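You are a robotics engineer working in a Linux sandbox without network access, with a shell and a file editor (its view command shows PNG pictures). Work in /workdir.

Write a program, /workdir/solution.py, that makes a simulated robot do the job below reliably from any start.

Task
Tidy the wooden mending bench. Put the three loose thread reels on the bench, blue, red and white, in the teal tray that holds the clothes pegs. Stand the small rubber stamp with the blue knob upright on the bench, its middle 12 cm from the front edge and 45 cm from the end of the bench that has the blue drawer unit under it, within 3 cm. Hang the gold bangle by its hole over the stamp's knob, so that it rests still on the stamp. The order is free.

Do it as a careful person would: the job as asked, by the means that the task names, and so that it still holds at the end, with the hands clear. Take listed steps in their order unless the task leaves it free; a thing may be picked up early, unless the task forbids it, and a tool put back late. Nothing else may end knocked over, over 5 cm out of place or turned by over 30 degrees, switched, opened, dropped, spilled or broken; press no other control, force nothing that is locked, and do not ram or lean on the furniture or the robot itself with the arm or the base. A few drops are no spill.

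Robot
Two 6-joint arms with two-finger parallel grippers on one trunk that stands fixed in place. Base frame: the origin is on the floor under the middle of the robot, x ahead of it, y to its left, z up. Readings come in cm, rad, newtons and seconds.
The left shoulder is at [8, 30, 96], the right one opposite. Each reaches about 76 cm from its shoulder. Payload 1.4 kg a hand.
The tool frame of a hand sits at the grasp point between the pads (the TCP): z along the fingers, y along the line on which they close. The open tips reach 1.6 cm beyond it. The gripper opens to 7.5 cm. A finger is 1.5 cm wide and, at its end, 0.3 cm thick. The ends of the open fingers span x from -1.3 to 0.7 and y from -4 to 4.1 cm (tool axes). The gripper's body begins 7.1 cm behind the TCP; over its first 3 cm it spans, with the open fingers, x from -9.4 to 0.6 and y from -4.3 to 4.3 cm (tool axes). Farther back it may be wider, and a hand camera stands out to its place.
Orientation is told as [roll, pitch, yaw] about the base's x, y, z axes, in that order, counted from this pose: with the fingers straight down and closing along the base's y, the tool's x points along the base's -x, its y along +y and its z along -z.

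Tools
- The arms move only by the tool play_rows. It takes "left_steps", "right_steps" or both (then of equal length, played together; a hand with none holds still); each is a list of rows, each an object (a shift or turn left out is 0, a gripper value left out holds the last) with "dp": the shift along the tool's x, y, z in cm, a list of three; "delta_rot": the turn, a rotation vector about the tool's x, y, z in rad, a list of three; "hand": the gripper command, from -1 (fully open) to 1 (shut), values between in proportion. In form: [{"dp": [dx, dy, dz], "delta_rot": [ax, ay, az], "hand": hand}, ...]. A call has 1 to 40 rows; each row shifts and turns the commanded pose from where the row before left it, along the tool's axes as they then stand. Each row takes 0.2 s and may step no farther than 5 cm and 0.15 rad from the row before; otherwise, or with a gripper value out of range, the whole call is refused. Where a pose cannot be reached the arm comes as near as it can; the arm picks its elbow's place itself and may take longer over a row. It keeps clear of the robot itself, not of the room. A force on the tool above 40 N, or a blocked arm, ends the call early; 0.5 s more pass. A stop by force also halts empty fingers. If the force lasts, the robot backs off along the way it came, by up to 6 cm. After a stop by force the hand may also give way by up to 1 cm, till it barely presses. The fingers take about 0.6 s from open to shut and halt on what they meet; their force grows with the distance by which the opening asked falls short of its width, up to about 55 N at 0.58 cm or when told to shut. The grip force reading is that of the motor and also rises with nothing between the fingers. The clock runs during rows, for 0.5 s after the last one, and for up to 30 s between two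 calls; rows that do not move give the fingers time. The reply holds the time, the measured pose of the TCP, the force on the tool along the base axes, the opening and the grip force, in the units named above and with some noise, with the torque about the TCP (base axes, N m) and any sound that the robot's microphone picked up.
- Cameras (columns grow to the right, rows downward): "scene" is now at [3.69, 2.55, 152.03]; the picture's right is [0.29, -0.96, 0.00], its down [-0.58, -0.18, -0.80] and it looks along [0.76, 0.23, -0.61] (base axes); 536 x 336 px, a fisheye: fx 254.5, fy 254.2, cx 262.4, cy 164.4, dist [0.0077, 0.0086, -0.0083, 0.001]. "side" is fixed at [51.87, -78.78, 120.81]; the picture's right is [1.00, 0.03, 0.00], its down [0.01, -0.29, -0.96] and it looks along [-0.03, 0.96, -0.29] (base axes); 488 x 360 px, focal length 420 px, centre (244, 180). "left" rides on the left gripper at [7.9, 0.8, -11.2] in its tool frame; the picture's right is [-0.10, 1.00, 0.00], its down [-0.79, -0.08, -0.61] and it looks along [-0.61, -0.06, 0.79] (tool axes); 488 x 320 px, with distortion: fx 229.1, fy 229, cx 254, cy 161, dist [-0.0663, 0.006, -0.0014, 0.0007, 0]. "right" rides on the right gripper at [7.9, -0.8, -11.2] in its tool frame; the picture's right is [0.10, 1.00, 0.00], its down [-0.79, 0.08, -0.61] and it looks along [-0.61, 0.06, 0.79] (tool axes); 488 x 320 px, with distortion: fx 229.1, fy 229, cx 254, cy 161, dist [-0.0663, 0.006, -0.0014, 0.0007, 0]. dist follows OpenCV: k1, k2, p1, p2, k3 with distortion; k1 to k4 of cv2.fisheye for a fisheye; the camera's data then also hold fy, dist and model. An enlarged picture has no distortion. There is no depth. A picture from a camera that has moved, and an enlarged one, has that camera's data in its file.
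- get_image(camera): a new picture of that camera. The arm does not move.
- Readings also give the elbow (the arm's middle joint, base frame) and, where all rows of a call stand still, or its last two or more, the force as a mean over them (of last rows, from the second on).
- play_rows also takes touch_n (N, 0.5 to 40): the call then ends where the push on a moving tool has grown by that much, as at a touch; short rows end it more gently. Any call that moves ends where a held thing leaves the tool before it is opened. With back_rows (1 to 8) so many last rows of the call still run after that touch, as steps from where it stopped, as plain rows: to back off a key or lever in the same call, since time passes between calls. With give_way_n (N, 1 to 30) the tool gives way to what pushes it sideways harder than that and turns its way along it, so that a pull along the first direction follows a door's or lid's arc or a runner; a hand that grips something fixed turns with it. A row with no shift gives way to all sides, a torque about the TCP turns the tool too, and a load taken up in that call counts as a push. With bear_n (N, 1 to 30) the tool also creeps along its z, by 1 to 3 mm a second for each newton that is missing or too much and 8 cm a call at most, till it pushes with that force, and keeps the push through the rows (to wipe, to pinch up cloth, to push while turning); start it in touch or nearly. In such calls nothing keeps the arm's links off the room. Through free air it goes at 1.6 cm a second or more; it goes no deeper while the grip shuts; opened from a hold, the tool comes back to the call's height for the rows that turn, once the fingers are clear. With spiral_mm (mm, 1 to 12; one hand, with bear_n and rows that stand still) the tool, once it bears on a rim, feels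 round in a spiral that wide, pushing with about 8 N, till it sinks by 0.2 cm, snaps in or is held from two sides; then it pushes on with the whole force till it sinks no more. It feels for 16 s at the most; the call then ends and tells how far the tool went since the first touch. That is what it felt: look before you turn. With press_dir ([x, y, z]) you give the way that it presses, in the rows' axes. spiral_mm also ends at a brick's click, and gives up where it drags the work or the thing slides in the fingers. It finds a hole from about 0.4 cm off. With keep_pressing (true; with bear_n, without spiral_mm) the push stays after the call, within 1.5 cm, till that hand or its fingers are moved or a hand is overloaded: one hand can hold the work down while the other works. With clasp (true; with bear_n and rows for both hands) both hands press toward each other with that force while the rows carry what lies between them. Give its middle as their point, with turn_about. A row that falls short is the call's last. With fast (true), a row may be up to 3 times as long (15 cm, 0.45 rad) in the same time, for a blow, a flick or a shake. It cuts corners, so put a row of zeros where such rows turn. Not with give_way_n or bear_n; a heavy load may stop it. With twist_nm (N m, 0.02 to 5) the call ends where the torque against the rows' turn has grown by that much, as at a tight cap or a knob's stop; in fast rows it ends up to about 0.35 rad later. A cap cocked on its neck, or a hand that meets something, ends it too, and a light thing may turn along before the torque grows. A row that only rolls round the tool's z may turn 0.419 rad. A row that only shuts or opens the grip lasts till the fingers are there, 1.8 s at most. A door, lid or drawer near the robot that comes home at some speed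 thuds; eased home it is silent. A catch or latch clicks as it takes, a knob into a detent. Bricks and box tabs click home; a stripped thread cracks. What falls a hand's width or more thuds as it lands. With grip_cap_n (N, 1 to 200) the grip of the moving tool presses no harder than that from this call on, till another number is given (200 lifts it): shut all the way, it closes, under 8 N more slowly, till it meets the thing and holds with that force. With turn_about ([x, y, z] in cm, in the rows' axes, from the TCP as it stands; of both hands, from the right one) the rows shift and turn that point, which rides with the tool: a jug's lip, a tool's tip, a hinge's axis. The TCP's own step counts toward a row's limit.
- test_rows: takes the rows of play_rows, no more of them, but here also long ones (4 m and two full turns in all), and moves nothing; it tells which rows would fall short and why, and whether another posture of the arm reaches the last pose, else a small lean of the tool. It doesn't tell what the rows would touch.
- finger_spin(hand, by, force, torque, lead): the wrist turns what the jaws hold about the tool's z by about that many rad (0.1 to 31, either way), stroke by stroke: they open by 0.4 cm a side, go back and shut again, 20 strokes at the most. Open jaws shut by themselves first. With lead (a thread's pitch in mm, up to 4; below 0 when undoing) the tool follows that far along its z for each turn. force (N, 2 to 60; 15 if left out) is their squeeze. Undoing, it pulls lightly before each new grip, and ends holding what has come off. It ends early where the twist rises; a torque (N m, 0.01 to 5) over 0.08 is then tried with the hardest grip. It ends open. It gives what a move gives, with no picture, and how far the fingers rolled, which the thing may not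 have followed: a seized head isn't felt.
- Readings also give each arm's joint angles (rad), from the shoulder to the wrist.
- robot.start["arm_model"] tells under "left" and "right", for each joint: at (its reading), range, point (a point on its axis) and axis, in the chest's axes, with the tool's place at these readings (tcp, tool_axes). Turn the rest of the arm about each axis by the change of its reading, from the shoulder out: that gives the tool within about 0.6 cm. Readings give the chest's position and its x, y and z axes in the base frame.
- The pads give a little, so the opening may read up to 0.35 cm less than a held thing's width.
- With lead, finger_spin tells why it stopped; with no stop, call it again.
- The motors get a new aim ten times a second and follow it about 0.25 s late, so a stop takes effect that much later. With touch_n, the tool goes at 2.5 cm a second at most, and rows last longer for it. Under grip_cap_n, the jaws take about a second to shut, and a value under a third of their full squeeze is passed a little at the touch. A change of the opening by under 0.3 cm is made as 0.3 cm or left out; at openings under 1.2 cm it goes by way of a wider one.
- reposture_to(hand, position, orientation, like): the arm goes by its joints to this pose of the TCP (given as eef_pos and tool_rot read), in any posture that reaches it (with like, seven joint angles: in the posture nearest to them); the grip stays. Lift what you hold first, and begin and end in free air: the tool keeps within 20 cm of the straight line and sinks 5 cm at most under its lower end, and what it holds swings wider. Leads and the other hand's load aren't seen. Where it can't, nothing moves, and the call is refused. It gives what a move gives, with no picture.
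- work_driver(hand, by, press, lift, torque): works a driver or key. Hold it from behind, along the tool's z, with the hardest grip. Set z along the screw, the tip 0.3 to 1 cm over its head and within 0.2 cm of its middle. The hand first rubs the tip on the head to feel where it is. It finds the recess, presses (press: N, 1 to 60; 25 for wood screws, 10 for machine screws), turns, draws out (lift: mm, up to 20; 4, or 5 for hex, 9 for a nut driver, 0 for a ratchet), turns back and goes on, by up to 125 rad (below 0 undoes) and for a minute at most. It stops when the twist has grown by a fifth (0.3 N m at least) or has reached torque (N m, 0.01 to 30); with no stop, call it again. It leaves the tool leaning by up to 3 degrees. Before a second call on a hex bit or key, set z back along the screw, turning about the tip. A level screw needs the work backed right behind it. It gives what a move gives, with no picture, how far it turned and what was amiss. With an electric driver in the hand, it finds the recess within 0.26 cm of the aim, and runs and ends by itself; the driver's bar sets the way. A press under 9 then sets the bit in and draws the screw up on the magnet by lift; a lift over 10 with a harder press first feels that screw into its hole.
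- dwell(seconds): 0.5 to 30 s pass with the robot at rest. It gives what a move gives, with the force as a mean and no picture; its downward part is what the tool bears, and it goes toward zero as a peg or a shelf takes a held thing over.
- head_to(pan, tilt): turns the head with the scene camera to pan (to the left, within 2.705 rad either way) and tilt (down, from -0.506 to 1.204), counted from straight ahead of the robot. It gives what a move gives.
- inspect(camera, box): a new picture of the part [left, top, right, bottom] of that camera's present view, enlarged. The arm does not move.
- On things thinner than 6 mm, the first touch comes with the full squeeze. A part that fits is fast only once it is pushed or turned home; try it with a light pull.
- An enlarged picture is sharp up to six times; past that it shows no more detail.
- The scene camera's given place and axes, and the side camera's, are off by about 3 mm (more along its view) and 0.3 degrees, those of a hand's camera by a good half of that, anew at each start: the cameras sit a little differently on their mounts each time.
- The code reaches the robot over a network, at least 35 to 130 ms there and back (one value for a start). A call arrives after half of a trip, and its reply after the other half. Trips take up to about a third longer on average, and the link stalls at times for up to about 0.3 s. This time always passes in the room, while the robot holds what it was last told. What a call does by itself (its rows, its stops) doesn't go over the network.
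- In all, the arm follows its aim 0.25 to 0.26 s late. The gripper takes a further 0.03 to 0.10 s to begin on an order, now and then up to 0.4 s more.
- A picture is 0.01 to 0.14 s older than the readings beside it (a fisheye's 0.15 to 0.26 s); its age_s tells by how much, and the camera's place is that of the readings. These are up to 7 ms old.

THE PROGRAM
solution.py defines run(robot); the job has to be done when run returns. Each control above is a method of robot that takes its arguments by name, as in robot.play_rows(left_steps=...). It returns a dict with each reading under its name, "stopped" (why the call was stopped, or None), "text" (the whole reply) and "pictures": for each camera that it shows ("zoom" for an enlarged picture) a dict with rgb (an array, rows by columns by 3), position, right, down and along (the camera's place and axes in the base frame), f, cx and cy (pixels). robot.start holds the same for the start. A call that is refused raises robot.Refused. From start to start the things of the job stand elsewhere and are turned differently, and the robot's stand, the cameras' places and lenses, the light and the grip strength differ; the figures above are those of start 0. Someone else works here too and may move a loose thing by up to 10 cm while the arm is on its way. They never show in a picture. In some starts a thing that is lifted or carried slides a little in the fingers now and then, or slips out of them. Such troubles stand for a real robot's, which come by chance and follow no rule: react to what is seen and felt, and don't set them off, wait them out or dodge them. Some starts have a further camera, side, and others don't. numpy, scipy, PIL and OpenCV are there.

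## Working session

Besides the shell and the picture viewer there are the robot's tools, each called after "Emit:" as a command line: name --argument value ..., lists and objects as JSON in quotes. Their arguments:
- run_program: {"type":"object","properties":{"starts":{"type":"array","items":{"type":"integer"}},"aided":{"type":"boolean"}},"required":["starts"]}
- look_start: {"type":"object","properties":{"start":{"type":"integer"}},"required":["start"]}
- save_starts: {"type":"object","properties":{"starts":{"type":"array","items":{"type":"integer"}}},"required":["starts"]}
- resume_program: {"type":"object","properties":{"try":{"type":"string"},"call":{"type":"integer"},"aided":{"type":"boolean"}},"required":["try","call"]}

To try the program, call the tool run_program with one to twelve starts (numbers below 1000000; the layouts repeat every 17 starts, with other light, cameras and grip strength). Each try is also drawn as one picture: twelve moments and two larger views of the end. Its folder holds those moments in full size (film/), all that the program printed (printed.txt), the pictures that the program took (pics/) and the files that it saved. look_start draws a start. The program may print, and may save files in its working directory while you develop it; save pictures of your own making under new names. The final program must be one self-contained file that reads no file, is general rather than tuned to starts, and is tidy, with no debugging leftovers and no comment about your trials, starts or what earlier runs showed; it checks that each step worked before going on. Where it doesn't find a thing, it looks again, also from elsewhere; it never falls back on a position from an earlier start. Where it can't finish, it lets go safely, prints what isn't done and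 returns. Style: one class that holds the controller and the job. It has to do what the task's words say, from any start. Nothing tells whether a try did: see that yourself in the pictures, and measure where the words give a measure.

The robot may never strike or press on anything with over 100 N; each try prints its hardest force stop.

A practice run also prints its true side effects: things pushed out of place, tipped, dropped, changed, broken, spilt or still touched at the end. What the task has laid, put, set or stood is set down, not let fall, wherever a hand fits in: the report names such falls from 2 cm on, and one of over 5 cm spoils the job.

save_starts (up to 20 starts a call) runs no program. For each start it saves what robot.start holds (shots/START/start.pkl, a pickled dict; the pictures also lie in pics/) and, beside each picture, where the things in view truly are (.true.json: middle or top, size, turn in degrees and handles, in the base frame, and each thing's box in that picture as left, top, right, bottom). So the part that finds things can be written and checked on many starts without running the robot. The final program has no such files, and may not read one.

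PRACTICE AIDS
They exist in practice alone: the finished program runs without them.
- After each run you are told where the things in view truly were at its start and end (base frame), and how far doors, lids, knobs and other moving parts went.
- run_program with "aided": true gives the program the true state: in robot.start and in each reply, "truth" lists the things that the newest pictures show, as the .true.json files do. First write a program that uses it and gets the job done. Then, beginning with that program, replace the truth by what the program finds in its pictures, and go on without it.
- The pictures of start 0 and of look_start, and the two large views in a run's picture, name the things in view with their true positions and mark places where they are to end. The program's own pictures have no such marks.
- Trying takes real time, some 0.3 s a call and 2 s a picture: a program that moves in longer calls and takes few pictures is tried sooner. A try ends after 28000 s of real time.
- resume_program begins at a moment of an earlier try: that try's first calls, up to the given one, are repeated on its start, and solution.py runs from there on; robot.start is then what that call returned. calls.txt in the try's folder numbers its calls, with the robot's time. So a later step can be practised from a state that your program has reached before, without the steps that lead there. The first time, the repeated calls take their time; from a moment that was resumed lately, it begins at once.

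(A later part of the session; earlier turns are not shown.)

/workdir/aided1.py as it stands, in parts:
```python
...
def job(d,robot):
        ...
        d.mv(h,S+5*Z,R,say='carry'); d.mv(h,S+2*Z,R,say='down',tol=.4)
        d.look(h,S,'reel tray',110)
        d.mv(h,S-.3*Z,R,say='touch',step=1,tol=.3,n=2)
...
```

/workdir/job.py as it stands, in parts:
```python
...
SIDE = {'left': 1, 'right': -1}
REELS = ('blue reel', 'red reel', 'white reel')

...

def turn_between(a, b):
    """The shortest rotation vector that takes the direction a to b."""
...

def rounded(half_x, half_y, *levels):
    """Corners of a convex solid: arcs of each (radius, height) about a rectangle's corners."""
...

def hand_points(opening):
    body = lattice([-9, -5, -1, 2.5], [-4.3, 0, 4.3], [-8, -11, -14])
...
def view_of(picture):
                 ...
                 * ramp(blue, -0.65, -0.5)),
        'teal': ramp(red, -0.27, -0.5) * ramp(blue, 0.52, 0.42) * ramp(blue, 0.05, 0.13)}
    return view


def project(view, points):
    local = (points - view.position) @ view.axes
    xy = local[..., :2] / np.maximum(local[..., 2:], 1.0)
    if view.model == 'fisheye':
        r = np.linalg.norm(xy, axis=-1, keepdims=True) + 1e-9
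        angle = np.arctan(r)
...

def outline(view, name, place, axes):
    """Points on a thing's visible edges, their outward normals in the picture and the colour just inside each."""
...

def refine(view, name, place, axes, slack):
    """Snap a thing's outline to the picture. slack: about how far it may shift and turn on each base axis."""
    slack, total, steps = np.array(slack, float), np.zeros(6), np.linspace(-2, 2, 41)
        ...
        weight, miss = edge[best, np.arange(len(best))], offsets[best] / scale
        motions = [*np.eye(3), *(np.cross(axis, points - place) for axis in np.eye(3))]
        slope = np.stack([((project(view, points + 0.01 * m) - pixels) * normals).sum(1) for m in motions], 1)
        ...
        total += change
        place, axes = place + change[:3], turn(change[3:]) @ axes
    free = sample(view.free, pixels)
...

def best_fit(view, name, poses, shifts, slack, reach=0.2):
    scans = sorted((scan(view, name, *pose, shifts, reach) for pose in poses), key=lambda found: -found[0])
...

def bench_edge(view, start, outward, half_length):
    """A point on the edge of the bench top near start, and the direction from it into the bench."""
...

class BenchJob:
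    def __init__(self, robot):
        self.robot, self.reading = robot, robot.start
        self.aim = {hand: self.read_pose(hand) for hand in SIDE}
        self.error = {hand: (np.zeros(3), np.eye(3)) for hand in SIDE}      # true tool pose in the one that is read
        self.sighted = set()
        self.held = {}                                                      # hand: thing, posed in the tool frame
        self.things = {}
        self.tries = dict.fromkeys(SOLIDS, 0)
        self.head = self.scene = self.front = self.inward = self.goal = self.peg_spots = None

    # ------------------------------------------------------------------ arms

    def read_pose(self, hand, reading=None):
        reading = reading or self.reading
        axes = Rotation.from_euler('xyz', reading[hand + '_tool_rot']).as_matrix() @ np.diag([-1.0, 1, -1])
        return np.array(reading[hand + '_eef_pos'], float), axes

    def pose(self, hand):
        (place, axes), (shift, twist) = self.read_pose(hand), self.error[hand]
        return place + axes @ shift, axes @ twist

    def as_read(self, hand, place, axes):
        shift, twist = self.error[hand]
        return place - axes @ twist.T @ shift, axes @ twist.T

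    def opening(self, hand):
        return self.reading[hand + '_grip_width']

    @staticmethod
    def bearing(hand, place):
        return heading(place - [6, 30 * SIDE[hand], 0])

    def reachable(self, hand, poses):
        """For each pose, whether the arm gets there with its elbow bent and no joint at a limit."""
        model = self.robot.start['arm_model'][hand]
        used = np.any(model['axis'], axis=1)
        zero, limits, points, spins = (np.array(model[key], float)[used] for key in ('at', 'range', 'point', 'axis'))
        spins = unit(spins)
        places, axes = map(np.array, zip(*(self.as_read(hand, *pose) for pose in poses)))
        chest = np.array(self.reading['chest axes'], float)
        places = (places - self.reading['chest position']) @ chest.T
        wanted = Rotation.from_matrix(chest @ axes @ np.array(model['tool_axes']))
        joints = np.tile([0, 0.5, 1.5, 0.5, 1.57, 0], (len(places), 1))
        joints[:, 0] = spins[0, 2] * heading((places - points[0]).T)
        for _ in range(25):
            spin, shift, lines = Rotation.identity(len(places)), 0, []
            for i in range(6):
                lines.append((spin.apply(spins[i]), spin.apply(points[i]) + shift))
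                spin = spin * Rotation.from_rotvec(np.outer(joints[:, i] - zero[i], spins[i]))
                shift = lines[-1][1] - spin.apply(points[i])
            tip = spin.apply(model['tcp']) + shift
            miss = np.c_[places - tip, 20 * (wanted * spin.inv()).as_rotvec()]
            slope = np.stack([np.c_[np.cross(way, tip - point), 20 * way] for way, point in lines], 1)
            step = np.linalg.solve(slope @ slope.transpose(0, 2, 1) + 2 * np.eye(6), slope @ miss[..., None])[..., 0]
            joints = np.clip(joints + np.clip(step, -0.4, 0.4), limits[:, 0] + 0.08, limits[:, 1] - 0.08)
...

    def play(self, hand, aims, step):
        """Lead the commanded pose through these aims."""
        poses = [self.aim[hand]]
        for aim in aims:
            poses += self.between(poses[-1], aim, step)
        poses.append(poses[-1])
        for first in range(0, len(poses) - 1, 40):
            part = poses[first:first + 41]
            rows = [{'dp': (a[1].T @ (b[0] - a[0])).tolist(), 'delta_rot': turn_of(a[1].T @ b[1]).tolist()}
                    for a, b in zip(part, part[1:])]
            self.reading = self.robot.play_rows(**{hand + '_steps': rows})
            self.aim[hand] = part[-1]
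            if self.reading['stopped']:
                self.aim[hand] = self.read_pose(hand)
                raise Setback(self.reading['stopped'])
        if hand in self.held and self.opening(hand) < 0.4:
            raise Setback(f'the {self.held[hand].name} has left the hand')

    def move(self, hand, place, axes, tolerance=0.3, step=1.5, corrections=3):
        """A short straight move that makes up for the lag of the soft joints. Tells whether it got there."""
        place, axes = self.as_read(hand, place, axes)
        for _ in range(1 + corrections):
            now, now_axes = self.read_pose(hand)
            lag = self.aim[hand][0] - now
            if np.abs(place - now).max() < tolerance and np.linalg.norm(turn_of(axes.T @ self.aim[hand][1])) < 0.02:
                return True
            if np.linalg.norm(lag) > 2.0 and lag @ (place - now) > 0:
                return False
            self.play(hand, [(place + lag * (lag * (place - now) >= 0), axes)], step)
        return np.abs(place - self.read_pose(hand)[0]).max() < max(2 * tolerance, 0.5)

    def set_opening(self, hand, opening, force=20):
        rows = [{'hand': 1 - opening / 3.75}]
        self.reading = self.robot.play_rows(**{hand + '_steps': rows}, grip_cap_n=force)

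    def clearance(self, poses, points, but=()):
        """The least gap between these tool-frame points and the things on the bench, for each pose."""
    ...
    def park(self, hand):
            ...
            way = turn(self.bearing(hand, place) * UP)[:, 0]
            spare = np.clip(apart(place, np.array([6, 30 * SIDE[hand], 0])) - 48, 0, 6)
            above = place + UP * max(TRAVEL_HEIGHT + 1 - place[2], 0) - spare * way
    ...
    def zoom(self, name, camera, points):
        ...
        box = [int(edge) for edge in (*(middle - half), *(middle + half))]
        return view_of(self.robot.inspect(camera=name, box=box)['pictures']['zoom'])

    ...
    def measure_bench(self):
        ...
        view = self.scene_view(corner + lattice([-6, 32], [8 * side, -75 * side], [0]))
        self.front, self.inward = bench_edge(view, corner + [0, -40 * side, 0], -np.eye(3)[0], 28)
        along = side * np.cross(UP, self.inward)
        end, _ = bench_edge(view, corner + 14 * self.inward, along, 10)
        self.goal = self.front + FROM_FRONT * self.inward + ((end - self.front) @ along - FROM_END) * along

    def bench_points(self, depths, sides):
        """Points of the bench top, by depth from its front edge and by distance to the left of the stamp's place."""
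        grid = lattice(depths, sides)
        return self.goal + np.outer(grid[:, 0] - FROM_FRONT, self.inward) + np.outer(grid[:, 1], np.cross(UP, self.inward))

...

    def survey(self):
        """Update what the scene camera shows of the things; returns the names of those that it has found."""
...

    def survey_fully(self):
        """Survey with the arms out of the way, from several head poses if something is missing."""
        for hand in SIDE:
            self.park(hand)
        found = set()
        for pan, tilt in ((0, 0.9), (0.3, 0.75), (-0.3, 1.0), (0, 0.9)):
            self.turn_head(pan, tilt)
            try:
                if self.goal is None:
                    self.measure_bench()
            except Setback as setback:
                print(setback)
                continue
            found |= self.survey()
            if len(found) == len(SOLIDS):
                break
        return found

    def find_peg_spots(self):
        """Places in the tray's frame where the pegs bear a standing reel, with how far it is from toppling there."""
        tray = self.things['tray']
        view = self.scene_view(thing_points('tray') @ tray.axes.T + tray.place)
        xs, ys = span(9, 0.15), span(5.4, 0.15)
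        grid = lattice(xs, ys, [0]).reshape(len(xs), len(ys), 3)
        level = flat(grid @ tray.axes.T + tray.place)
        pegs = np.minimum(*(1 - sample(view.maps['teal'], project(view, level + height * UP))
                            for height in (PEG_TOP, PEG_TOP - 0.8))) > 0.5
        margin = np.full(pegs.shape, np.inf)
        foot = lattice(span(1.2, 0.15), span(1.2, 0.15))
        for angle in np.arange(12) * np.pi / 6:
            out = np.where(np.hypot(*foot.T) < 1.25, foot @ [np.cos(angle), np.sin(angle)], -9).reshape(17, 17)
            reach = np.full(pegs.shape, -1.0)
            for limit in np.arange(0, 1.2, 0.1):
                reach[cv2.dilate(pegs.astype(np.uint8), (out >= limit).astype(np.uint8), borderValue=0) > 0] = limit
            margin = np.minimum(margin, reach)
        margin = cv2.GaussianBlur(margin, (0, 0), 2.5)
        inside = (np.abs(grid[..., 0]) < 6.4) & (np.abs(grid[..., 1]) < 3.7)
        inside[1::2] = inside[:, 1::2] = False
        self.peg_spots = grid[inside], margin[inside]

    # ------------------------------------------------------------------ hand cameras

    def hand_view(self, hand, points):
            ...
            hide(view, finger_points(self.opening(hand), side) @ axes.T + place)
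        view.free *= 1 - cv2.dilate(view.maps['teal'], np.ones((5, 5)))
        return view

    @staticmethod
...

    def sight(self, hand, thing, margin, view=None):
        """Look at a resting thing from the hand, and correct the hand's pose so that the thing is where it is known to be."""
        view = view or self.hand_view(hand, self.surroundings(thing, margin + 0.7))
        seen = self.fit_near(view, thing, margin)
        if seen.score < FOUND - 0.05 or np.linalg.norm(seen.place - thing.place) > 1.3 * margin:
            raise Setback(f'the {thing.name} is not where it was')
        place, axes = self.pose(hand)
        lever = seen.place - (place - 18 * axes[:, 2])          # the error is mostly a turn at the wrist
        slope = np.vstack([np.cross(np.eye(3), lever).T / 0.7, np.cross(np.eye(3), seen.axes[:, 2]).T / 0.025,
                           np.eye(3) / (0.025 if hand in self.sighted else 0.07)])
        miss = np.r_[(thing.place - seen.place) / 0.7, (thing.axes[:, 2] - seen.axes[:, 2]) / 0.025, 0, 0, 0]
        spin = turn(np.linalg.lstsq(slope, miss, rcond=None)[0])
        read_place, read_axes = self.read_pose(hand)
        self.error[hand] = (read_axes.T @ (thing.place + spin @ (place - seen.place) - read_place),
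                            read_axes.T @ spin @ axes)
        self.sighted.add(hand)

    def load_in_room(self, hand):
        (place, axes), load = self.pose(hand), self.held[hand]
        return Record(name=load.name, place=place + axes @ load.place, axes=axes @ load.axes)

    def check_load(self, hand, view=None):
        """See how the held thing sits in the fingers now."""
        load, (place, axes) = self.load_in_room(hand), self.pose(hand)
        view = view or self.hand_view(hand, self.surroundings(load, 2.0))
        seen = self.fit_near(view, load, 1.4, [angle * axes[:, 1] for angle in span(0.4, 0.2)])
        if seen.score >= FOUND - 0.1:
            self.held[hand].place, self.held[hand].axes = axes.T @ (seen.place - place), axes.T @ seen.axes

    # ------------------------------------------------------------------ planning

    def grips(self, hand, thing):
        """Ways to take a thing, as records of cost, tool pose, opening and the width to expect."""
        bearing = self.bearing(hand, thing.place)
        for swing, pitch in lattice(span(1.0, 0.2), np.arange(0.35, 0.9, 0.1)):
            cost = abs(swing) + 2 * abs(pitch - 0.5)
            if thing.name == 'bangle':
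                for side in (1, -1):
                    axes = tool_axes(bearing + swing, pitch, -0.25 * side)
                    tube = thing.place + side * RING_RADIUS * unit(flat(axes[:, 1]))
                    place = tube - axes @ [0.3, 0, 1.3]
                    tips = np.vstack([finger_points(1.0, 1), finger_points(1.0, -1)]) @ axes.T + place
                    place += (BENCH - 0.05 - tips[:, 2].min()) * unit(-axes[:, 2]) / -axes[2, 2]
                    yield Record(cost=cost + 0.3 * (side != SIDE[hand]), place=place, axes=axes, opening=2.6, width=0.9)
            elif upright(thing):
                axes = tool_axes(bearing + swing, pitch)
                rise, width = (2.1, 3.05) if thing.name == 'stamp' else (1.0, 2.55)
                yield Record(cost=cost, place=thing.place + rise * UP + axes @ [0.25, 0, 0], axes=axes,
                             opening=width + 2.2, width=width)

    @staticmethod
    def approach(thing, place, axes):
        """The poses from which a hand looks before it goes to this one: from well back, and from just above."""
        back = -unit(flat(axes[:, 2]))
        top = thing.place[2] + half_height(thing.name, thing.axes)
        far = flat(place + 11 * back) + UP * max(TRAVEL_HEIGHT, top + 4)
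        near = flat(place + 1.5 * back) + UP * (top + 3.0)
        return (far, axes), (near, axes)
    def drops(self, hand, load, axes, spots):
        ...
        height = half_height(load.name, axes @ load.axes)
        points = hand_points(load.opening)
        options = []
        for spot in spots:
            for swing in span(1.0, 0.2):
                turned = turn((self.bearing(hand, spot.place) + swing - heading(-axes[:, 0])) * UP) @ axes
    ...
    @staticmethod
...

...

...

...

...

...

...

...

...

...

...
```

View /workdir/v/a.png

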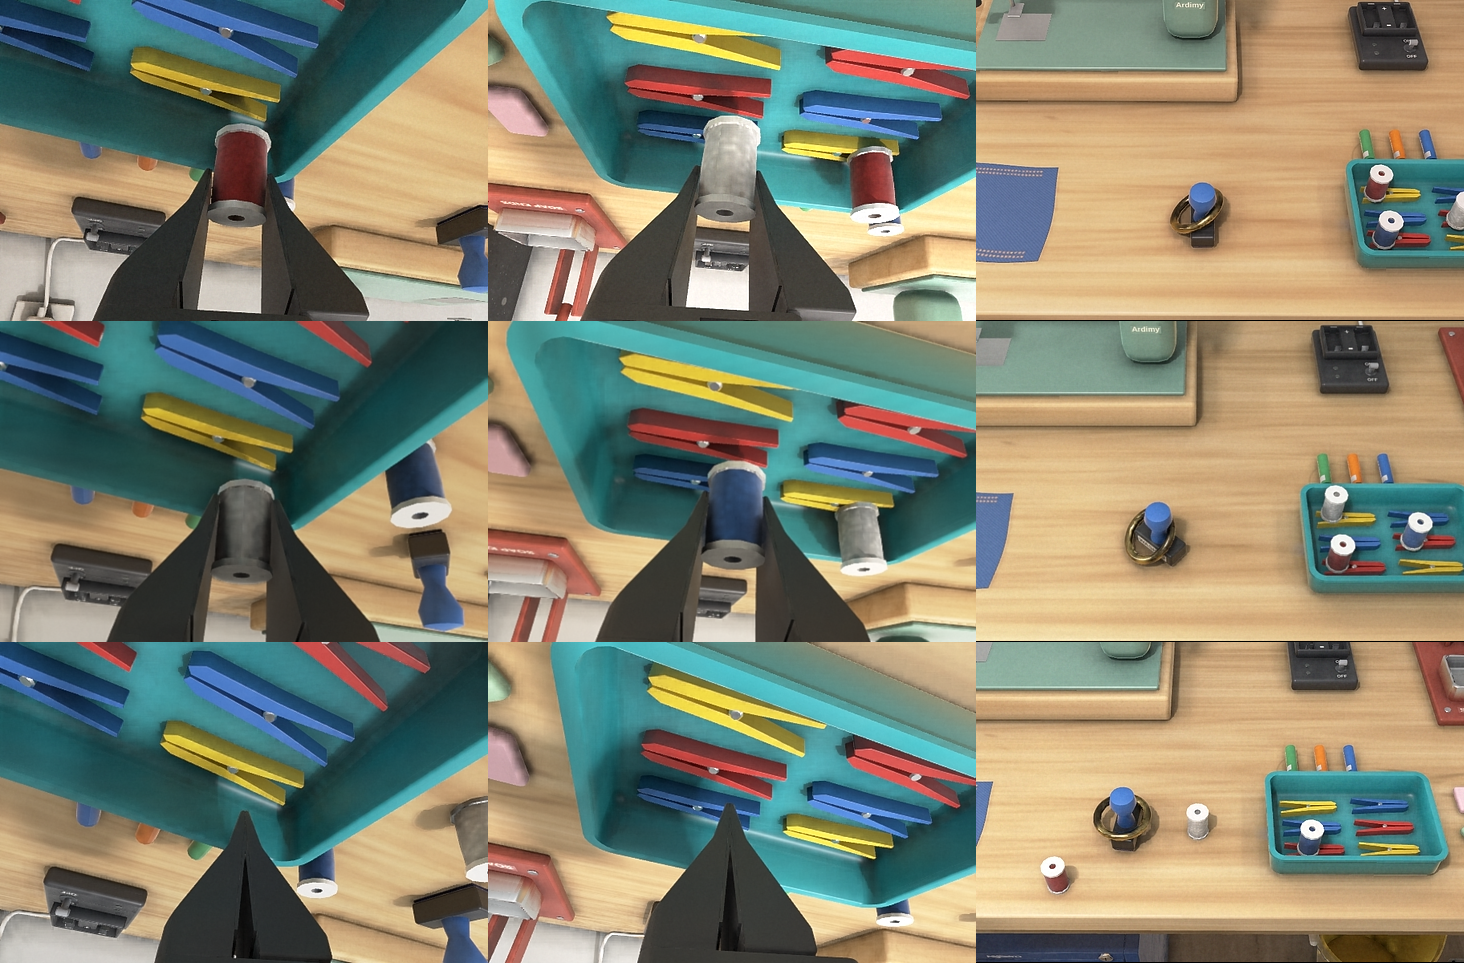

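```bash
cd /workdir && cp job.py job_v1.py && python - <<'E'
s=open('job.py').read()
def rep(a,b,n=1):
    global s
    assert s.count(a)==n,(s.count(a),a)
    s=s.replace(a,b)
def cut(a,b,new):
    global s
    i=s.index(a); j=s.index(b,i); s=s[:i]+new+s[j:]

# ---- vision
rep("""        'teal': ramp(red""","""        'yellow': ramp(blue, -0.3, -0.55),
        'teal': ramp(red""")
rep("""def outline(view, name""",'''def without(view, colour):
    """The view with everything of this colour marked as telling nothing."""
    return Record(**{**vars(view), 'free': view.free * (1 - cv2.dilate(view.maps[colour], np.ones((5, 5))))})


def outline(view, name''')
rep('''def refine(view, name, place, axes, slack):
    """Snap a thing's outline to the picture. slack: about how far it may shift and turn on each base axis."""''',
'''def refine(view, name, place, axes, slack, frame=np.eye(3)):
    """Snap a thing's outline to the picture. slack: about how far it may shift and turn on each axis of the frame."""''')
rep("motions = [*np.eye(3), *(np.cross(axis, points - place) for axis in np.eye(3))]","motions = [*frame.T, *(np.cross(axis, points - place) for axis in frame.T)]")
rep("place, axes = place + change[:3], turn(change[3:]) @ axes","place, axes = place + frame @ change[:3], turn(frame @ change[3:]) @ axes")
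cut("def best_fit(","def bench_edge",'''def best_fit(view, name, poses, shifts, slack, reach=0.2, frame=np.eye(3)):
    scans = sorted((scan(view, name, *pose, shifts, reach) for pose in poses), key=lambda found: -found[0])
    fits = [refine(view, name, place, axes, slack, frame) for _, place, axes in scans[:5]]
    return max(fits, key=lambda fit: fit.score)


def peg_colours(view, points):
    pixels = project(view, points)
    return np.stack([sample(view.maps[colour], pixels) for colour in ('red', 'blue', 'yellow')], -1)


def match_pegs(view, points, colours):
    """The shift of the points at which the view shows these peg colours best, and how alike they then are."""
    shift = np.zeros(3)
    for half, step in ((3.0, 0.6), (0.6, 0.2), (0.2, 0.1)):
        shifts = shift + lattice(*[span(half, step)] * 3)
        free = sample(view.free, project(view, points + shifts[:, None]))[..., None]
        seen = peg_colours(view, points + shifts[:, None])
        alike = 2 * (free * seen * colours).sum((1, 2)) / ((free * (seen ** 2 + colours ** 2)).sum((1, 2)) + 20)
        shift = shifts[alike.argmax()]
    return shift, alike.max()


''')

# ---- arms
cut("class BenchJob:","    def read_pose",'''class BenchJob:
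    def __init__(self, robot):
        self.robot, self.reading = robot, robot.start
        self.arms = {hand: self.arm_of(hand) for hand in SIDE}
        self.aim = {hand: self.read_pose(hand) for hand in SIDE}            # the commanded poses
        self.error = {hand: (np.zeros(3), np.eye(3)) for hand in SIDE}      # true tool pose in the one that is read
        self.sighted = set()                                                # hands whose error has been measured
        self.held = {}                                                      # hand: thing, posed in the tool frame
        self.things = {}
        self.tries = dict.fromkeys(SOLIDS, 0)
        self.failed_grips = []
        self.head = self.scene = self.inward = self.goal = self.pegs = None

    # ------------------------------------------------------------------ arms

    def arm_of(self, hand):
        """The arm's six joints in the base frame, with a first guess at how far friction makes each one lag."""
        model = {key: np.array(value, float) for key, value in self.reading['arm_model'][hand].items()}
        chest, origin = np.array(self.reading['chest axes']), np.array(self.reading['chest position'])
        used = np.any(model['axis'], axis=1)
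        return Record(used=used, zero=model['at'][used], limits=model['range'][used],
                      points=model['point'][used] @ chest + origin, spins=unit(model['axis'][used]) @ chest,
                      tip=model['tcp'] @ chest + origin, axes=(model['tool_axes'] @ chest).T,
                      friction=np.array([2, 10, 6, 6, 4, 1]) / 1000)

    def joints(self, hand):
        return np.array(self.reading[hand + '_joint angles'])[self.arms[hand].used]

    def kinematics(self, hand, joints):
        """For each row of joint angles: the tool's place, its turn, and how each joint moves it (turns times 20)."""
        arm = self.arms[hand]
        spin, shift, lines = Rotation.identity(len(joints)), 0, []
        for angles, zero, point, way in zip(joints.T, arm.zero, arm.points, arm.spins):
            lines.append((spin.apply(way), spin.apply(point) + shift))
            spin = spin * Rotation.from_rotvec(np.outer(angles - zero, way))
            shift = lines[-1][1] - spin.apply(point)
        tip = spin.apply(arm.tip) + shift
        return tip, spin, np.stack([np.c_[np.cross(way, tip - point), 20 * way] for way, point in lines], 1)

''')
cut("    def reachable(","    @staticmethod\n    def between",'''    def reachable(self, hand, poses):
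        """For each pose, whether the arm gets there with its elbow bent and no joint at a limit."""
        arm = self.arms[hand]
        places, axes = map(np.array, zip(*(self.as_read(hand, *pose) for pose in poses)))
        wanted = Rotation.from_matrix(axes @ arm.axes.T)
        joints = np.tile([0, 0.5, 1.5, 0.5, 1.57, 0], (len(places), 1))
        joints[:, 0] = arm.spins[0, 2] * heading((places - arm.points[0]).T)
        for _ in range(25):
            tip, spin, slope = self.kinematics(hand, joints)
            miss = np.c_[places - tip, 20 * (wanted * spin.inv()).as_rotvec()]
            step = np.linalg.solve(slope @ slope.transpose(0, 2, 1) + 2 * np.eye(6), slope @ miss[..., None])[..., 0]
            joints = np.clip(joints + np.clip(step, -0.4, 0.4), arm.limits[:, 0] + 0.08, arm.limits[:, 1] - 0.08)
        return (np.linalg.norm(miss, axis=1) < 0.15) & (joints[:, 2] > 0.66) & (joints[:, 2] < 2.6)

    def joint_steps(self, hand, place, axes):
        """How far each joint is from a nearby pose, and how the joints move the tool."""
        now, now_axes = self.read_pose(hand)
        slope = self.kinematics(hand, self.joints(hand)[None])[2][0]
        miss = np.r_[place - now, 20 * turn_of(axes @ now_axes.T)]
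        return np.linalg.solve(slope @ slope.T + 2 * np.eye(6), slope @ miss), slope

''')
cut("    def play(","    def set_opening",'''    def play(self, hand, aims, step):
        """Lead the commanded pose through these aims, and ease it into the last."""
        poses = [self.aim[hand]]
        for aim in aims:
            poses += self.between(poses[-1], aim, step)
        poses[-1:] = [blend(poses[-2], poses[-1], share) for share in (0.55, 0.85, 0.97, 1)]
        for first in range(0, len(poses) - 1, 40):
            part = poses[first:first + 41]
            rows = [{'dp': (a[1].T @ (b[0] - a[0])).tolist(), 'delta_rot': turn_of(a[1].T @ b[1]).tolist()}
                    for a, b in zip(part, part[1:])]
            self.reading = self.robot.play_rows(**{hand + '_steps': rows})
            self.aim[hand] = self.read_pose(hand) if self.reading['stopped'] else part[-1]
            if hand in self.held and self.opening(hand) < self.held[hand].width - 0.5:
                name = self.held.pop(hand).name
                del self.things[name]
                raise Setback(f'the {name} has left the hand')
            if self.reading['stopped']:
                raise Setback(self.reading['stopped'])

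    def move(self, hand, place, axes, tolerance=0.3, step=1.5, corrections=2):
        """A short straight move that makes up for the friction of the soft joints. Tells whether it got there."""
        arm, (place, axes) = self.arms[hand], self.as_read(hand, place, axes)
        for _ in range(1 + corrections):
            now, now_axes = self.read_pose(hand)
            if np.abs(place - now).max() < tolerance and np.linalg.norm(turn_of(axes.T @ now_axes)) < 0.03:
                return True
            need, slope = self.joint_steps(hand, place, axes)
            lag, before = self.joint_steps(hand, *self.aim[hand])[0], self.joints(hand)
            lead = np.sign(need) * np.clip(lag * np.sign(need), arm.friction, 0.025)
            lead = np.where(abs(need) < 0.002, lag / 2, lead) @ slope
            self.play(hand, [(place + lead[:3], turn(lead[3:] / 20) @ axes)], step)
            lag, moved = self.joint_steps(hand, *self.aim[hand])[0], self.joints(hand) - before
            arm.friction += 0.3 * (abs(moved) > 0.008) * (np.clip(lag * np.sign(moved), 0, 0.02) - arm.friction)
        return np.abs(place - self.read_pose(hand)[0]).max() < tolerance + 0.4

''')
cut("    @staticmethod\n    def between","    def play(","")
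rep("def rounded(",'''def blend(start, end, share):
    return start[0] + share * (end[0] - start[0]), start[1] @ turn(share * turn_of(start[1].T @ end[1]))


def between(start, end, step):
    """Evenly spaced poses that lead from start to end."""
    length, angle = np.linalg.norm(end[0] - start[0]), np.linalg.norm(turn_of(start[1].T @ end[1]))
    count = int(np.ceil(max(1, length / step, angle / 0.09)))
    return [blend(start, end, i / count) for i in range(1, count + 1)]


def rounded(''')
s=s.replace("self.between(","between(")

# ---- scene
rep("""        self.front, self.inward = bench_edge(""","""        front, self.inward = bench_edge(""")
rep("self.goal = self.front + FROM_FRONT * self.inward + ((end - self.front) @ along - FROM_END) * along","self.goal = front + FROM_FRONT * self.inward + ((end - front) @ along - FROM_END) * along")
rep("""        grid = lattice(depths, sides)
        return self.goal + np.outer(grid[:, 0] - FROM_FRONT, self.inward) + np.outer(grid[:, 1], np.cross(UP, self.inward))""",
"""        return self.goal + (lattice(depths, sides) - [FROM_FRONT, 0]) @ [self.inward, np.cross(UP, self.inward)]""")
cut("    def survey(self):","    def survey_fully",'''    def hung_bangle(self):
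        """The best fit of the bangle round the stamp's knob, level on the block or tipped off it."""
        stamp = self.things['stamp']
        view = without(self.scene_view(self.surroundings(stamp, 4)), 'blue')
        poses = [(flat(stamp.place) + (BLOCK_TOP + RING_TUBE) * UP, np.eye(3))]
        for low in (turn(angle * UP)[:, 0] for angle in np.arange(12) * np.pi / 6):
            poses.append((flat(stamp.place) + low + (BENCH + 1.9) * UP, turn(0.48 * np.cross(UP, low))))
        shifts = lattice(span(1.0, 0.2), span(1.0, 0.2), [0])
        return best_fit(view, 'bangle', poses, shifts, [1, 1, 0.02, 0.1, 0.1, 1e-3])

    def fits_of(self, name):
        """Fits of a thing in the scene: where it was, and then wherever else it may have got to."""
        known, stamp = self.things.get(name), self.things.get('stamp')
        may_hang = name == 'bangle' and stamp is not None and upright(stamp)
        hung = may_hang and known and apart(known.place, stamp.place) < RING_RADIUS
        if known:
            yield self.hung_bangle() if hung else self.track(self.scene, known)
            edges = project(self.scene, outline(self.scene, name, known.place, known.axes)[0])
            if sample(self.scene.free, edges).mean() < 0.6:
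                return                              # an arm hides it
        if may_hang and not hung:
            yield self.hung_bangle()
        yield self.search(self.scene, name, lying=False)
        if name in REELS + ('stamp',):
            yield self.search(self.scene, name, lying=True)

    def survey(self):
        """Update what the scene camera shows of the things; returns the names of those that it has found."""
        self.scene = self.scene_view(self.bench_points([-2, 34], [-48, 36]))
        found = set()
        for name in ('tray', 'stamp', 'bangle') + REELS:
            if all(load.name != name for load in self.held.values()):
                fit = next((fit for fit in self.fits_of(name) if fit.score >= FOUND), None)
                if fit:
                    self.things[name] = fit
                    found.add(name)
        return found

''')
cut("    def survey_fully","    # ------------------------------------------------------------------ hand cameras",'''    def survey_fully(self):
        """Survey with the arms out of the way, from several head poses if something is missing."""
        for hand in SIDE:
            self.park(hand)
        found = set()
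        for pan, tilt in ((0, 0.9), (0.3, 0.75), (-0.3, 1.0), (0, 0.9)):
            self.turn_head(pan, tilt)
            try:
                if self.goal is None:
                    self.measure_bench()
            except Setback as setback:
                print(setback)
                continue
            found |= self.survey()
            if len(found) == len(SOLIDS):
                break
        if 'tray' in found and (self.pegs is None or apart(self.pegs.tray_place, self.things['tray'].place) > 1):
            self.map_pegs()
        return found

    def map_pegs(self):
        """Chart, in the tray's frame, the pegs' colours and how far from toppling a reel stands on them."""
        tray = self.things['tray']
        view = self.scene_view(thing_points('tray') @ tray.axes.T + tray.place)
        xs, ys = span(9, 0.15), span(5.4, 0.15)
        grid = lattice(xs, ys, [0]).reshape(len(xs), len(ys), 3)
        level = flat(grid @ tray.axes.T + tray.place)
        pegs = np.minimum(*(1 - sample(view.maps['teal'], project(view, level + height * UP))
                            for height in (PEG_TOP, PEG_TOP - 0.8))) > 0.5
        margin = np.full(pegs.shape, np.inf)
        foot = lattice(span(1.2, 0.15), span(1.2, 0.15))
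        for angle in np.arange(12) * np.pi / 6:
            out = np.where(np.hypot(*foot.T) < 1.25, foot @ [np.cos(angle), np.sin(angle)], -9).reshape(17, 17)
            reach = np.full(pegs.shape, -1.0)
            for limit in np.arange(0, 1.2, 0.1):
                reach[cv2.dilate(pegs.astype(np.uint8), (out >= limit).astype(np.uint8), borderValue=0) > 0] = limit
            margin = np.minimum(margin, reach)
        margin = cv2.GaussianBlur(margin, (0, 0), 2.5)
        inside = (np.abs(grid[..., 0]) < 6.4) & (np.abs(grid[..., 1]) < 3.7)
        inside[1::2] = inside[:, 1::2] = False
        marks = grid[::3, ::3].reshape(-1, 3) + (PEG_TOP - 0.5 - tray.place[2]) * UP
        self.pegs = Record(tray_place=tray.place, spots=grid[inside], margins=margin[inside], marks=marks,
                           colours=peg_colours(view, marks @ tray.axes.T + tray.place))

''')

# ---- hand cameras
rep("""        view.free *= 1 - cv2.dilate(view.maps['teal'], np.ones((5, 5)))
        return view
""","""        return view

    def sightline_gaps(self, eye, thing):
        \"\"\"For each other thing, how near it comes to the lines from the eye to points all over this one.\"\"\"
        targets = (0.8 * thing_points(thing.name)[::5]) @ thing.axes.T + thing.place
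        lines = eye + np.linspace(0.1, 0.95, 18)[:, None, None] * (targets - eye)
        return {name: distance_to(other, lines).min(0) for name, other in self.things.items() if name != thing.name}
""")
cut("    @staticmethod\n    def fit_near","    def load_in_room",'''    def sight(self, hand, thing, margin, view=None):
        """Look at a resting thing from the hand, to learn where the hand truly is. Tells whether it was there."""
        if view is None:
            view = self.hand_view(hand, self.surroundings(thing, margin + 0.7))
            for name, gaps in self.sightline_gaps(view.position, thing).items():
                if gaps.min() < 0.5 and apart(self.things[name].place, thing.place) > 2.5:
                    hide(view, self.surroundings(self.things[name], 0.2))
        ray = unit(thing.place - view.position)
        across = unit(np.cross(ray, UP))
        shifts = lattice(span(margin, 0.2), span(margin, 0.2), span(0.7 * margin, 1.0))
        seen = best_fit(without(view, 'blue') if thing.name == 'bangle' else view, thing.name,
                        [(thing.place, thing.axes)], shifts @ [across, np.cross(ray, across), ray], [2] * 3 + [0.07] * 3)
        if seen.score < FOUND - 0.05 or np.linalg.norm(seen.place - thing.place) > 1.3 * margin:
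            return False
        self.correct(hand, thing.place, seen.place, thing.axes[:, 2], seen.axes[:, 2])
        return True

    def sight_pegs(self, hand):
        """Look at the pegs from a hand that is over the tray, to learn where it truly is."""
        tray = self.things['tray']
        marks = self.pegs.marks @ tray.axes.T + tray.place
        view = self.hand_view(hand, marks)
        for thing in [self.things[name] for name in REELS if self.in_tray(name)] + [self.load_in_room(hand)]:
            hide(view, self.surroundings(thing, 0.5))
        shift, alike = match_pegs(view, marks, self.pegs.colours)
        if alike < 0.45:
            raise Setback('the pegs are not where they were')
        below = flat(self.load_in_room(hand).place) + PEG_TOP * UP
        self.correct(hand, below, below + shift, UP, UP)

    def correct(self, hand, known, seen, known_axis, seen_axis):
        """Change the hand's error so that a point and an axis that it has seen come to lie where they are known."""
        place, axes = self.pose(hand)
        lever = seen - (place - 18 * axes[:, 2])                # the error is mostly a turn at the wrist
        slope = np.vstack([np.cross(np.eye(3), lever).T / 0.7, np.cross(np.eye(3), seen_axis).T / 0.025,
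                           np.eye(3) / (0.025 if hand in self.sighted else 0.07)])
        miss = np.r_[(known - seen) / 0.7, (known_axis - seen_axis) / 0.025, 0, 0, 0]
        spin = turn(np.linalg.lstsq(slope, miss, rcond=None)[0])
        read_place, read_axes = self.read_pose(hand)
        self.error[hand] = read_axes.T @ (known + spin @ (place - seen) - read_place), read_axes.T @ spin @ axes
        self.sighted.add(hand)

''')
cut("    def check_load","    # ------------------------------------------------------------------ planning",'''    def check_load(self, hand, resting=False, view=None):
        """See whether the held thing has shifted: over the bench as the fingers shut, or in them since."""
        load, (place, axes) = self.load_in_room(hand), self.pose(hand)
        view = view or self.hand_view(hand, self.surroundings(load, 2.0))
        if load.name == 'bangle':
            view = without(view, 'blue')
        if resting:
            seen = best_fit(view, load.name, [(load.place, load.axes)], lattice(span(0.8, 0.2), span(0.8, 0.2), [0]),
                            [0.2, 0.2, 0.02, 0.005, 0.005, 0.05])
        else:
            seen = refine(view, load.name, load.place, load.axes, [0.03] * 3 + [0.005] * 3)
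            spins = [turn(angle * axes[:, 1]) for angle in span(0.45, 0.15)]
            if load.name == 'bangle':
                spins += [turn(angle * np.cross(axes[:, 1], load.axes[:, 2])) for angle in (-0.4, -0.2, 0.2, 0.4)]
            poses = [(place + spin @ (load.place - place), spin @ load.axes) for spin in spins]
            across = [0.1, 0.05] if load.name == 'bangle' else [0.03, 0.005]
            slid = best_fit(view, load.name, poses, lattice(span(1.4, 0.2), [0], span(1.4, 0.2)) @ axes.T,
                            [0.15, across[0], 0.15, across[1], 0.05, across[1]], frame=axes)
            if slid.score > 1.15 * seen.score + 0.03:
                seen = slid
        if seen.score >= FOUND - 0.1:
            self.held[hand].place, self.held[hand].axes = axes.T @ (seen.place - place), axes.T @ seen.axes

''')

# ---- planning
cut("    def grips(","    @staticmethod\n    def approach",'''    def grips(self, hand, thing):
        """Ways to take a thing, as records of cost, tool pose, opening and the width to expect."""
        bearing, axis = self.bearing(hand, thing.place), thing.axes[:, 2]
        swings = span(1.0, 0.2)
        if not upright(thing):
            swings = wrap(heading(axis) + np.arange(4) * np.pi / 2 - bearing)
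        for swing, pitch in lattice(swings[abs(swings) < 1.3], np.arange(0.35, 0.9, 0.1)):
            cost, axes = abs(swing) + 2 * abs(pitch - 0.5), tool_axes(bearing + swing, pitch)
            if thing.name == 'bangle':
                tilt = turn(turn_between(UP, np.sign(axis[2]) * axis))
                for side in (1, -1):
                    axes = tool_axes(bearing + swing, pitch, -0.25 * side)
                    place = side * RING_RADIUS * unit(flat(axes[:, 1])) - axes @ [-0.1, 0, 1.1]
                    place = tips_at(place, axes, 1.0, -RING_TUBE - 0.05)
                    yield Record(cost=cost + 0.3 * (side != SIDE[hand]), place=thing.place + tilt @ place,
                                 axes=tilt @ axes, opening=2.6, width=0.9)
            elif upright(thing):
                rise, width = (2.1, 3.05) if thing.name == 'stamp' else (1.0, 2.55)
                yield Record(cost=cost, place=thing.place + rise * UP + axes @ [0.25, 0, 0], axes=axes,
                             opening=width + 2.2, width=width)
            elif thing.name in REELS:
                width = 4.0 if abs(axes[:, 1] @ axis) > 0.7 else 2.5
                place = tips_at(thing.place - axes @ [-0.2, 0, 0.8], axes, width, BENCH + 0.3)
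                yield Record(cost=cost, place=place, axes=axes, opening=width + 2.2, width=width)

''')
rep("def hand_points(",'''def tips_at(place, axes, opening, height):
    """The tool's place, shifted along its fingers so that their lowest point is at this height."""
    tips = np.vstack([finger_points(opening, 1), finger_points(opening, -1)]) @ axes.T + place
    return place + (height - tips[:, 2].min()) * axes[:, 2] / axes[2, 2]


def hand_points(''')
rep("""        points = hand_points(load.opening)
        options = []""","""        points, load_points = hand_points(load.opening), thing_points(load.name) @ load.axes.T + load.place
        options = []""")
rep("""                gap = self.clearance(poses, points, (load.name, *spot.but)).min()
""","""                gap = min(self.clearance(poses, points, (load.name, *spot.but)).min(),
                          self.clearance(poses[1:], load_points, (load.name, *spot.but)).min())
""")
cut("                _, near = self.approach(thing, grip.place, grip.axes)\n                path","        best, failed = None",'''                far, near = self.approach(thing, grip.place, grip.axes)
                gap = self.clearance(between(near, (grip.place, grip.axes), 1.0) + [near], hand_points(grip.opening),
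                                     [thing.name]).min()
                grip.hand, grip.cost = hand, grip.cost + 4 * max(1.3 - gap, 0) + self.reach(hand, thing.place) / 30
                for place, weight in ((far[0], 2), (near[0], 3), (grip.place, 1)):
                    gaps = self.sightline_gaps(place + grip.axes @ [7.9, 0, -11.2], thing)
                    grip.cost += weight * ramp(np.min([*gaps.values()], 0), 0.8, 0).mean()
                for other in self.failed_grips:
                    if other.hand == hand and apart(other.place, grip.place) < 2:
                        grip.cost += 3 * ramp(np.linalg.norm(turn_of(other.axes.T @ grip.axes)), 0.7, 0)
                if gap > 0.2:
                    options.append(grip)
''')
rep("""    def reachable(self""","""    @staticmethod
    def reach(hand, place):
        return apart(place, np.array([6, 30 * SIDE[hand], 0]))

    def reachable(self""")
rep("spare = np.clip(apart(place, np.array([6, 30 * SIDE[hand], 0])) - 48, 0, 6)","spare = np.clip(self.reach(hand, place) - 48, 0, 6)")
cut("    def tray_spots","        spots, costs = [], costs",'''    def tray_spots(self, name):
        """Steady places on the pegs, apart from the reels there and out of the way to those still on the bench."""
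        tray = self.things['tray']
        places = flat(self.pegs.spots @ tray.axes.T + tray.place) + PEG_TOP * UP
        costs = 8 * (1 - self.pegs.margins) - 0.1 * (places - tray.place) @ self.inward
        for other in (self.things[other] for other in REELS if other != name and other in self.things):
            if self.in_tray(other.name):
                costs += 4 * np.maximum(4.2 - apart(places, other.place), 0) ** 2
            else:
                way = turn(self.bearing('right', other.place) * UP)[:, 0]
                lane = other.place - np.clip((other.place - places) @ way, 0, 18)[:, None] * way
                costs += 0.5 * np.maximum(6 - apart(places, lane), 0)
''')
rep("spots.append(self.spot(places[k], 4.6, costs[k]))","spots.append(self.spot(places[k], 4.6, costs[k], on='tray'))")
rep('''    def spot(place, rise, cost=0.0, but=(), turn_cost=lambda tool, thing: 0):''','''    def spot(place, rise, cost=0.0, on='bench', turn_cost=lambda tool, thing: 0):''')
rep("return Record(place=place, rise=rise, cost=cost, but=but, turn_cost=turn_cost)","return Record(place=place, rise=rise, cost=cost, on=on, turn_cost=turn_cost)")
rep("but=('stamp',), turn_cost","on='stamp', turn_cost")
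rep("""                gap = min(self.clearance(poses, points, (load.name, *spot.but)).min(),
                          self.clearance(poses[1:], load_points, (load.name, *spot.but)).min())
""","""                gap = min(self.clearance(poses, points, but).min(), self.clearance(poses[1:], load_points, but).min())
""")
rep("""        for spot in spots:
            for swing""","""        for spot in spots:
            but = (load.name, 'stamp') if spot.on == 'stamp' else (load.name,)
            for swing""")

# ---- handling
cut("    def pick(","    def release(",'''    def pick(self, thing, grip):
        hand = grip.hand
        self.park('left' if hand == 'right' else 'right')
        far, near = self.approach(thing, grip.place, grip.axes)
        self.travel(hand, *far)
        self.set_opening(hand, grip.opening)
        self.survey()
        if apart(self.things[thing.name].place, thing.place) > 0.6:
            raise Setback(f'the {thing.name} has been moved')
        self.failed_grips.append(grip)
        if not self.sight(hand, thing, 3.0 if hand in self.sighted else 4.0):
            raise Setback(f'the {thing.name} is not where it was')
        self.travel(hand, *near)
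        if not self.sight(hand, thing, 1.6):
            raise Setback(f'the {thing.name} is not where it was')
        self.move(hand, *near, tolerance=0.7, corrections=1)
        if not self.move(hand, grip.place + 1.0 * UP, grip.axes, tolerance=0.4):
            raise Setback(f'the hand is blocked on its way to the {thing.name}')
        self.sight(hand, thing, 1.0)
        self.move(hand, grip.place, grip.axes, tolerance=0.25, step=0.5, corrections=1)
        self.set_opening(hand, 0)
        if abs(self.opening(hand) - grip.width) > 0.45:
            self.set_opening(hand, grip.opening)
            raise Setback(f'the fingers have missed the {thing.name}')
        self.failed_grips.pop()
        place, axes = self.pose(hand)
        self.held[hand] = self.as_load(thing, grip, place, axes)
        self.check_load(hand, resting=True)
        self.move(hand, place + 2.0 * UP, grip.axes, tolerance=0.7, corrections=1)

    def drop_pose(self, hand, spots):
        drop = self.drops(hand, self.held[hand], self.pose(hand)[1], spots)
        if drop is None:
            raise Setback(f'no way to set the {self.held[hand].name} down')
        return drop

    def line_up(self, hand, spot):
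        """Look at the load and at what it goes onto; returns the pose in which to set it down."""
        if spot.on == 'stamp':
            stamp = self.things['stamp']
            view = self.hand_view(hand, np.vstack([self.surroundings(self.load_in_room(hand), 1.5),
                                                   self.surroundings(stamp, 1.5)]))
            self.check_load(hand, view=view)
            if not self.sight(hand, stamp, 1.6, view):
                raise Setback('the stamp is not where it was')
        else:
            self.check_load(hand)
            if spot.on == 'tray':
                self.sight_pegs(hand)
        return self.drop_pose(hand, [spot])

    def put(self, hand, find_spots):
        name = self.held[hand].name
        for _ in range(3):
            drop = self.drop_pose(hand, find_spots(name))
            self.travel(hand, drop.place + drop.spot.rise * UP, drop.axes)
            before = {other: thing.place for other, thing in self.things.items()}
            self.survey()
            if all(apart(self.things[other].place, place) < 0.8 for other, place in before.items()):
                break
        else:
            raise Setback('things keep moving')
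        for rise, tolerance in ((drop.spot.rise, 0.5), (1.5, 0.4)):
            drop = self.line_up(hand, drop.spot)
            self.move(hand, drop.place + rise * UP, drop.axes, tolerance)
        drop = self.line_up(hand, drop.spot)
        self.move(hand, drop.place + 0.7 * UP, drop.axes, tolerance=0.25, step=0.7, corrections=1)
        self.move(hand, drop.place - 0.1 * UP, drop.axes, tolerance=0.25, step=0.4, corrections=1)
        if self.pose(hand)[0][2] > drop.place[2] + 1.0:
            raise Setback(f'the {name} does not get down')
        self.release(hand)

''')
rep("""        self.move(hand, place + 1.8 * UP, axes, tolerance=0.5, step=0.6, corrections=1)""","""        self.move(hand, place + 1.8 * UP, axes, tolerance=0.7, step=0.6, corrections=1)""")
rep("""        self.put(grip.hand, find_spots)
""",'''        self.put(grip.hand, find_spots)

    def recover(self):
        """Set down whatever is still in a hand, and look at the bench afresh."""
        for hand in list(self.held):
            try:
                self.put(hand, self.bare_spots)
            except Setback as setback:
                print(setback)
                if hand in self.held:
                    load, (place, axes) = self.load_in_room(hand), self.pose(hand)
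                    spare = load.place[2] - half_height(load.name, load.axes) - BENCH
                    self.move(hand, place - spare * UP, axes, step=0.5, corrections=0)
                    self.release(hand)
        self.survey_fully()
''')
rep("""        tray = self.things['tray']
        return (np.abs((self.things[name].place - tray.place) @ tray.axes)[:2] < [9, 5.6]).all()""","""        tray, reel = self.things.get('tray'), self.things.get(name)
        return bool(tray and reel and (np.abs((reel.place - tray.place) @ tray.axes)[:2] < [9, 5.6]).all())""")
cut("    def run(self):","def run(robot)",'''    def run(self):
        self.survey_fully()
        checked = False
        while True:
            steps = [step for step in self.open_steps() if self.tries[step[0]] < TRIES]
            if not steps and checked:
                break
            checked = not steps
            try:
                if steps:
                    self.tries[steps[0][0]] += 1
                    self.transfer(*steps[0])
                else:
                    self.survey_fully()
            except Setback as setback:
                print('setback:', setback)
                self.recover()
        print('left:', [step[0] for step in self.open_steps()])


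''')
open('job.py','w').write(s)
E
cat > t7.py <<'E'
import pickle,time,sys
from job import *
from grid import grid
np.set_printoptions(precision=2,suppress=True,linewidth=200)
class Fake:
    def __init__(s,start): s.start=start; s.next=None
    def inspect(s,**k): return {'pictures':{'zoom':s.next}}
out=[]
def show(J,pic,t,txt):
    v=view_of(pic); u=project(v,outline(v,t.name,t.place,t.axes)[0]); k=240/max(np.ptp(u,axis=0)*1.8); o=(u.min(0)+u.max(0))/2-120/k
    im=cv2.warpAffine(pic['rgb'][:,:,::-1].copy(),np.array([[k,0,-k*(o[0]-.5)-.5],[0,k,-k*(o[1]-.5)-.5]]),(240,240),flags=cv2.INTER_CUBIC); raw=im.copy()
    for q in (u-o)*k: cv2.circle(im,tuple(np.floor(q).astype(int)),1,(0,255,0),-1)
    cv2.putText(im,txt,(2,12),0,.42,(0,255,255),1); out.append(im)
for k in (1,2,4,5,6,9):
    L=pickle.load(open(f'runs/008_start{k}/log.pkl','rb')); r=Fake(pickle.load(open(f'shots/{k}/start.pkl','rb'))); J=BenchJob(r); J.reading=L[0]['read']; T=L[0]['truth']
    J.head=view_of(L[0]['pic']); r.next=L[2]['pic']; J.measure_bench(); r.next=L[1]['pic']; J.survey(); r.next=L[6]['pic']; J.map_pegs()
    for e in L:
        if e['tag']=='reel tray':
            v=view_of(e['pic']); J.reading=e['read']; p,R=J.pose('right'); tray=J.things['tray']
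            for side in(1,-1): hide(v,finger_points(J.opening('right'),side)@R.T+p)
            hide(v,thing_points('red reel')*1.3+p-UP)
            t0=time.time(); print('   pegs',*match_pegs(v,J.pegs.marks@tray.axes.T+tray.place,J.pegs.colours),'%.1fs'%(time.time()-t0))
    for e in L[-2:]:
        J.reading=e['read']; r.next=e['pic']; J.scene=J.scene_view(J.bench_points([-2,34],[-48,36])); J.things['stamp']=st=J.search(J.scene,'stamp',False); b=J.hung_bangle()
        print(k,e['tag'],'stamp %.2f'%st.score,st.place,'bangle %.2f'%b.score,b.place,b.axes[:,2],[(t.get('centre') or t.get('top')) for t in e['truth'] if 'bangle' in t['name']]); show(J,e['pic'],b,'%d %.2f'%(k,b.score))
grid(out,'v/a.png',6)
E
python t7.py
```

```text
   pegs [-0.1 -0.2 -1.6] 0.83321655 0.3s
   pegs [ 0.8  0.3 -2.1] 0.73120433 0.2s
   pegs [ 1.6 -0.7 -2.7] 0.5405 0.2s
1 area4 stamp 0.57 [44.92  0.41 89.8 ] bangle 0.51 [46.07  0.87 87.9 ] [0.16 0.47 0.87] [[45.3, 1.4, 88.4]]
1 done stamp 0.54 [44.9   0.41 89.8 ] bangle 0.45 [46.08  0.99 87.9 ] [0.15 0.5  0.85] [[45.3, 1.4, 88.4]]
   pegs [ 0.1 -0.2  0.2] 0.8942174 0.2s
   pegs [ 0.4 -0.6  0.3] 0.8178386 0.2s
   pegs [-0.3 -0.2  0.7] 0.5429828 0.2s
2 area4 stamp 0.53 [44.98  0.26 89.8 ] bangle 0.52 [45.32 -0.01 87.9 ] [-0.34 -0.17  0.93] [[45.0, 0.1, 88.9]]
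2 done stamp 0.53 [45.04  0.25 89.8 ] bangle 0.48 [44.71  0.05 89.  ] [-0.04  0.05  1.  ] [[45.0, 0.1, 88.9]]
   pegs [0.3 0.1 0.6] 0.88367474 0.2s
   pegs [ 0.5 -0.1  0.6] 0.80567026 0.2s
   pegs [-0.1  0.2  1.3] 0.643321 0.2s
4 area4 stamp 0.55 [44.7   5.48 89.8 ] bangle 0.47 [44.99  6.54 87.9 ] [-0.29  0.42  0.86] [[45.3, 6.3, 88.4]]
4 done stamp 0.51 [44.71  5.44 89.8 ] bangle 0.44 [45.11  6.52 87.9 ] [-0.29  0.43  0.85] [[45.3, 6.3, 88.4]]
   pegs [ 1.  -0.1 -0.6] 0.8229382 0.3s
   pegs [-0.  -0.3  1.1] 0.7299435 0.2s
   pegs [-2.3  0.2  1.6] 0.53166914 0.2s
5 area4 stamp 0.25 [ 46.91 -18.14  89.8 ] bangle 0.18 [ 47.98 -17.98  89.  ] [-0.02  0.04  1.  ] [[49.2, 5.5, 87.9]]
5 done stamp 0.22 [49.73 -2.15 89.8 ] bangle 0.17 [48.76  0.19 87.9 ] [-0.19  0.35  0.92] [[49.2, 5.5, 87.9]]
   pegs [-0.1  1.6  0.5] 0.8506 0.3s
   pegs [-0.3  1.2  1.5] 0.79014766 0.2s
   pegs [-1.3  1.7  1.5] 0.6708695 0.2s
6 area4 stamp 0.65 [49.99  9.96 89.8 ] bangle 0.56 [51.47 10.83 87.9 ] [0.1  0.19 0.98] [[50.3, 10.9, 88.9]]
6 done stamp 0.59 [49.98  9.94 89.8 ] bangle 0.53 [50.36 10.35 89.  ] [0.02 0.02 1.  ] [[50.3, 10.9, 88.9]]
   pegs [-0.5  0.2  0.8] 0.88956726 0.3s
   pegs [-0.4 -0.4  0.6] 0.77899855 0.2s
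   pegs [-1.5  0.5  1.7] 0.54802495 0.2s
9 area4 stamp 0.57 [50.05  5.73 89.8 ] bangle 0.53 [49.42  6.55 87.9 ] [-0.35  0.3   0.89] [[49.2, 6.6, 87.8]]
9 done stamp 0.54 [50.08  5.72 89.8 ] bangle 0.47 [49.4   6.61 87.9 ] [-0.32  0.32  0.89] [[49.2, 6.6, 87.8]]
```

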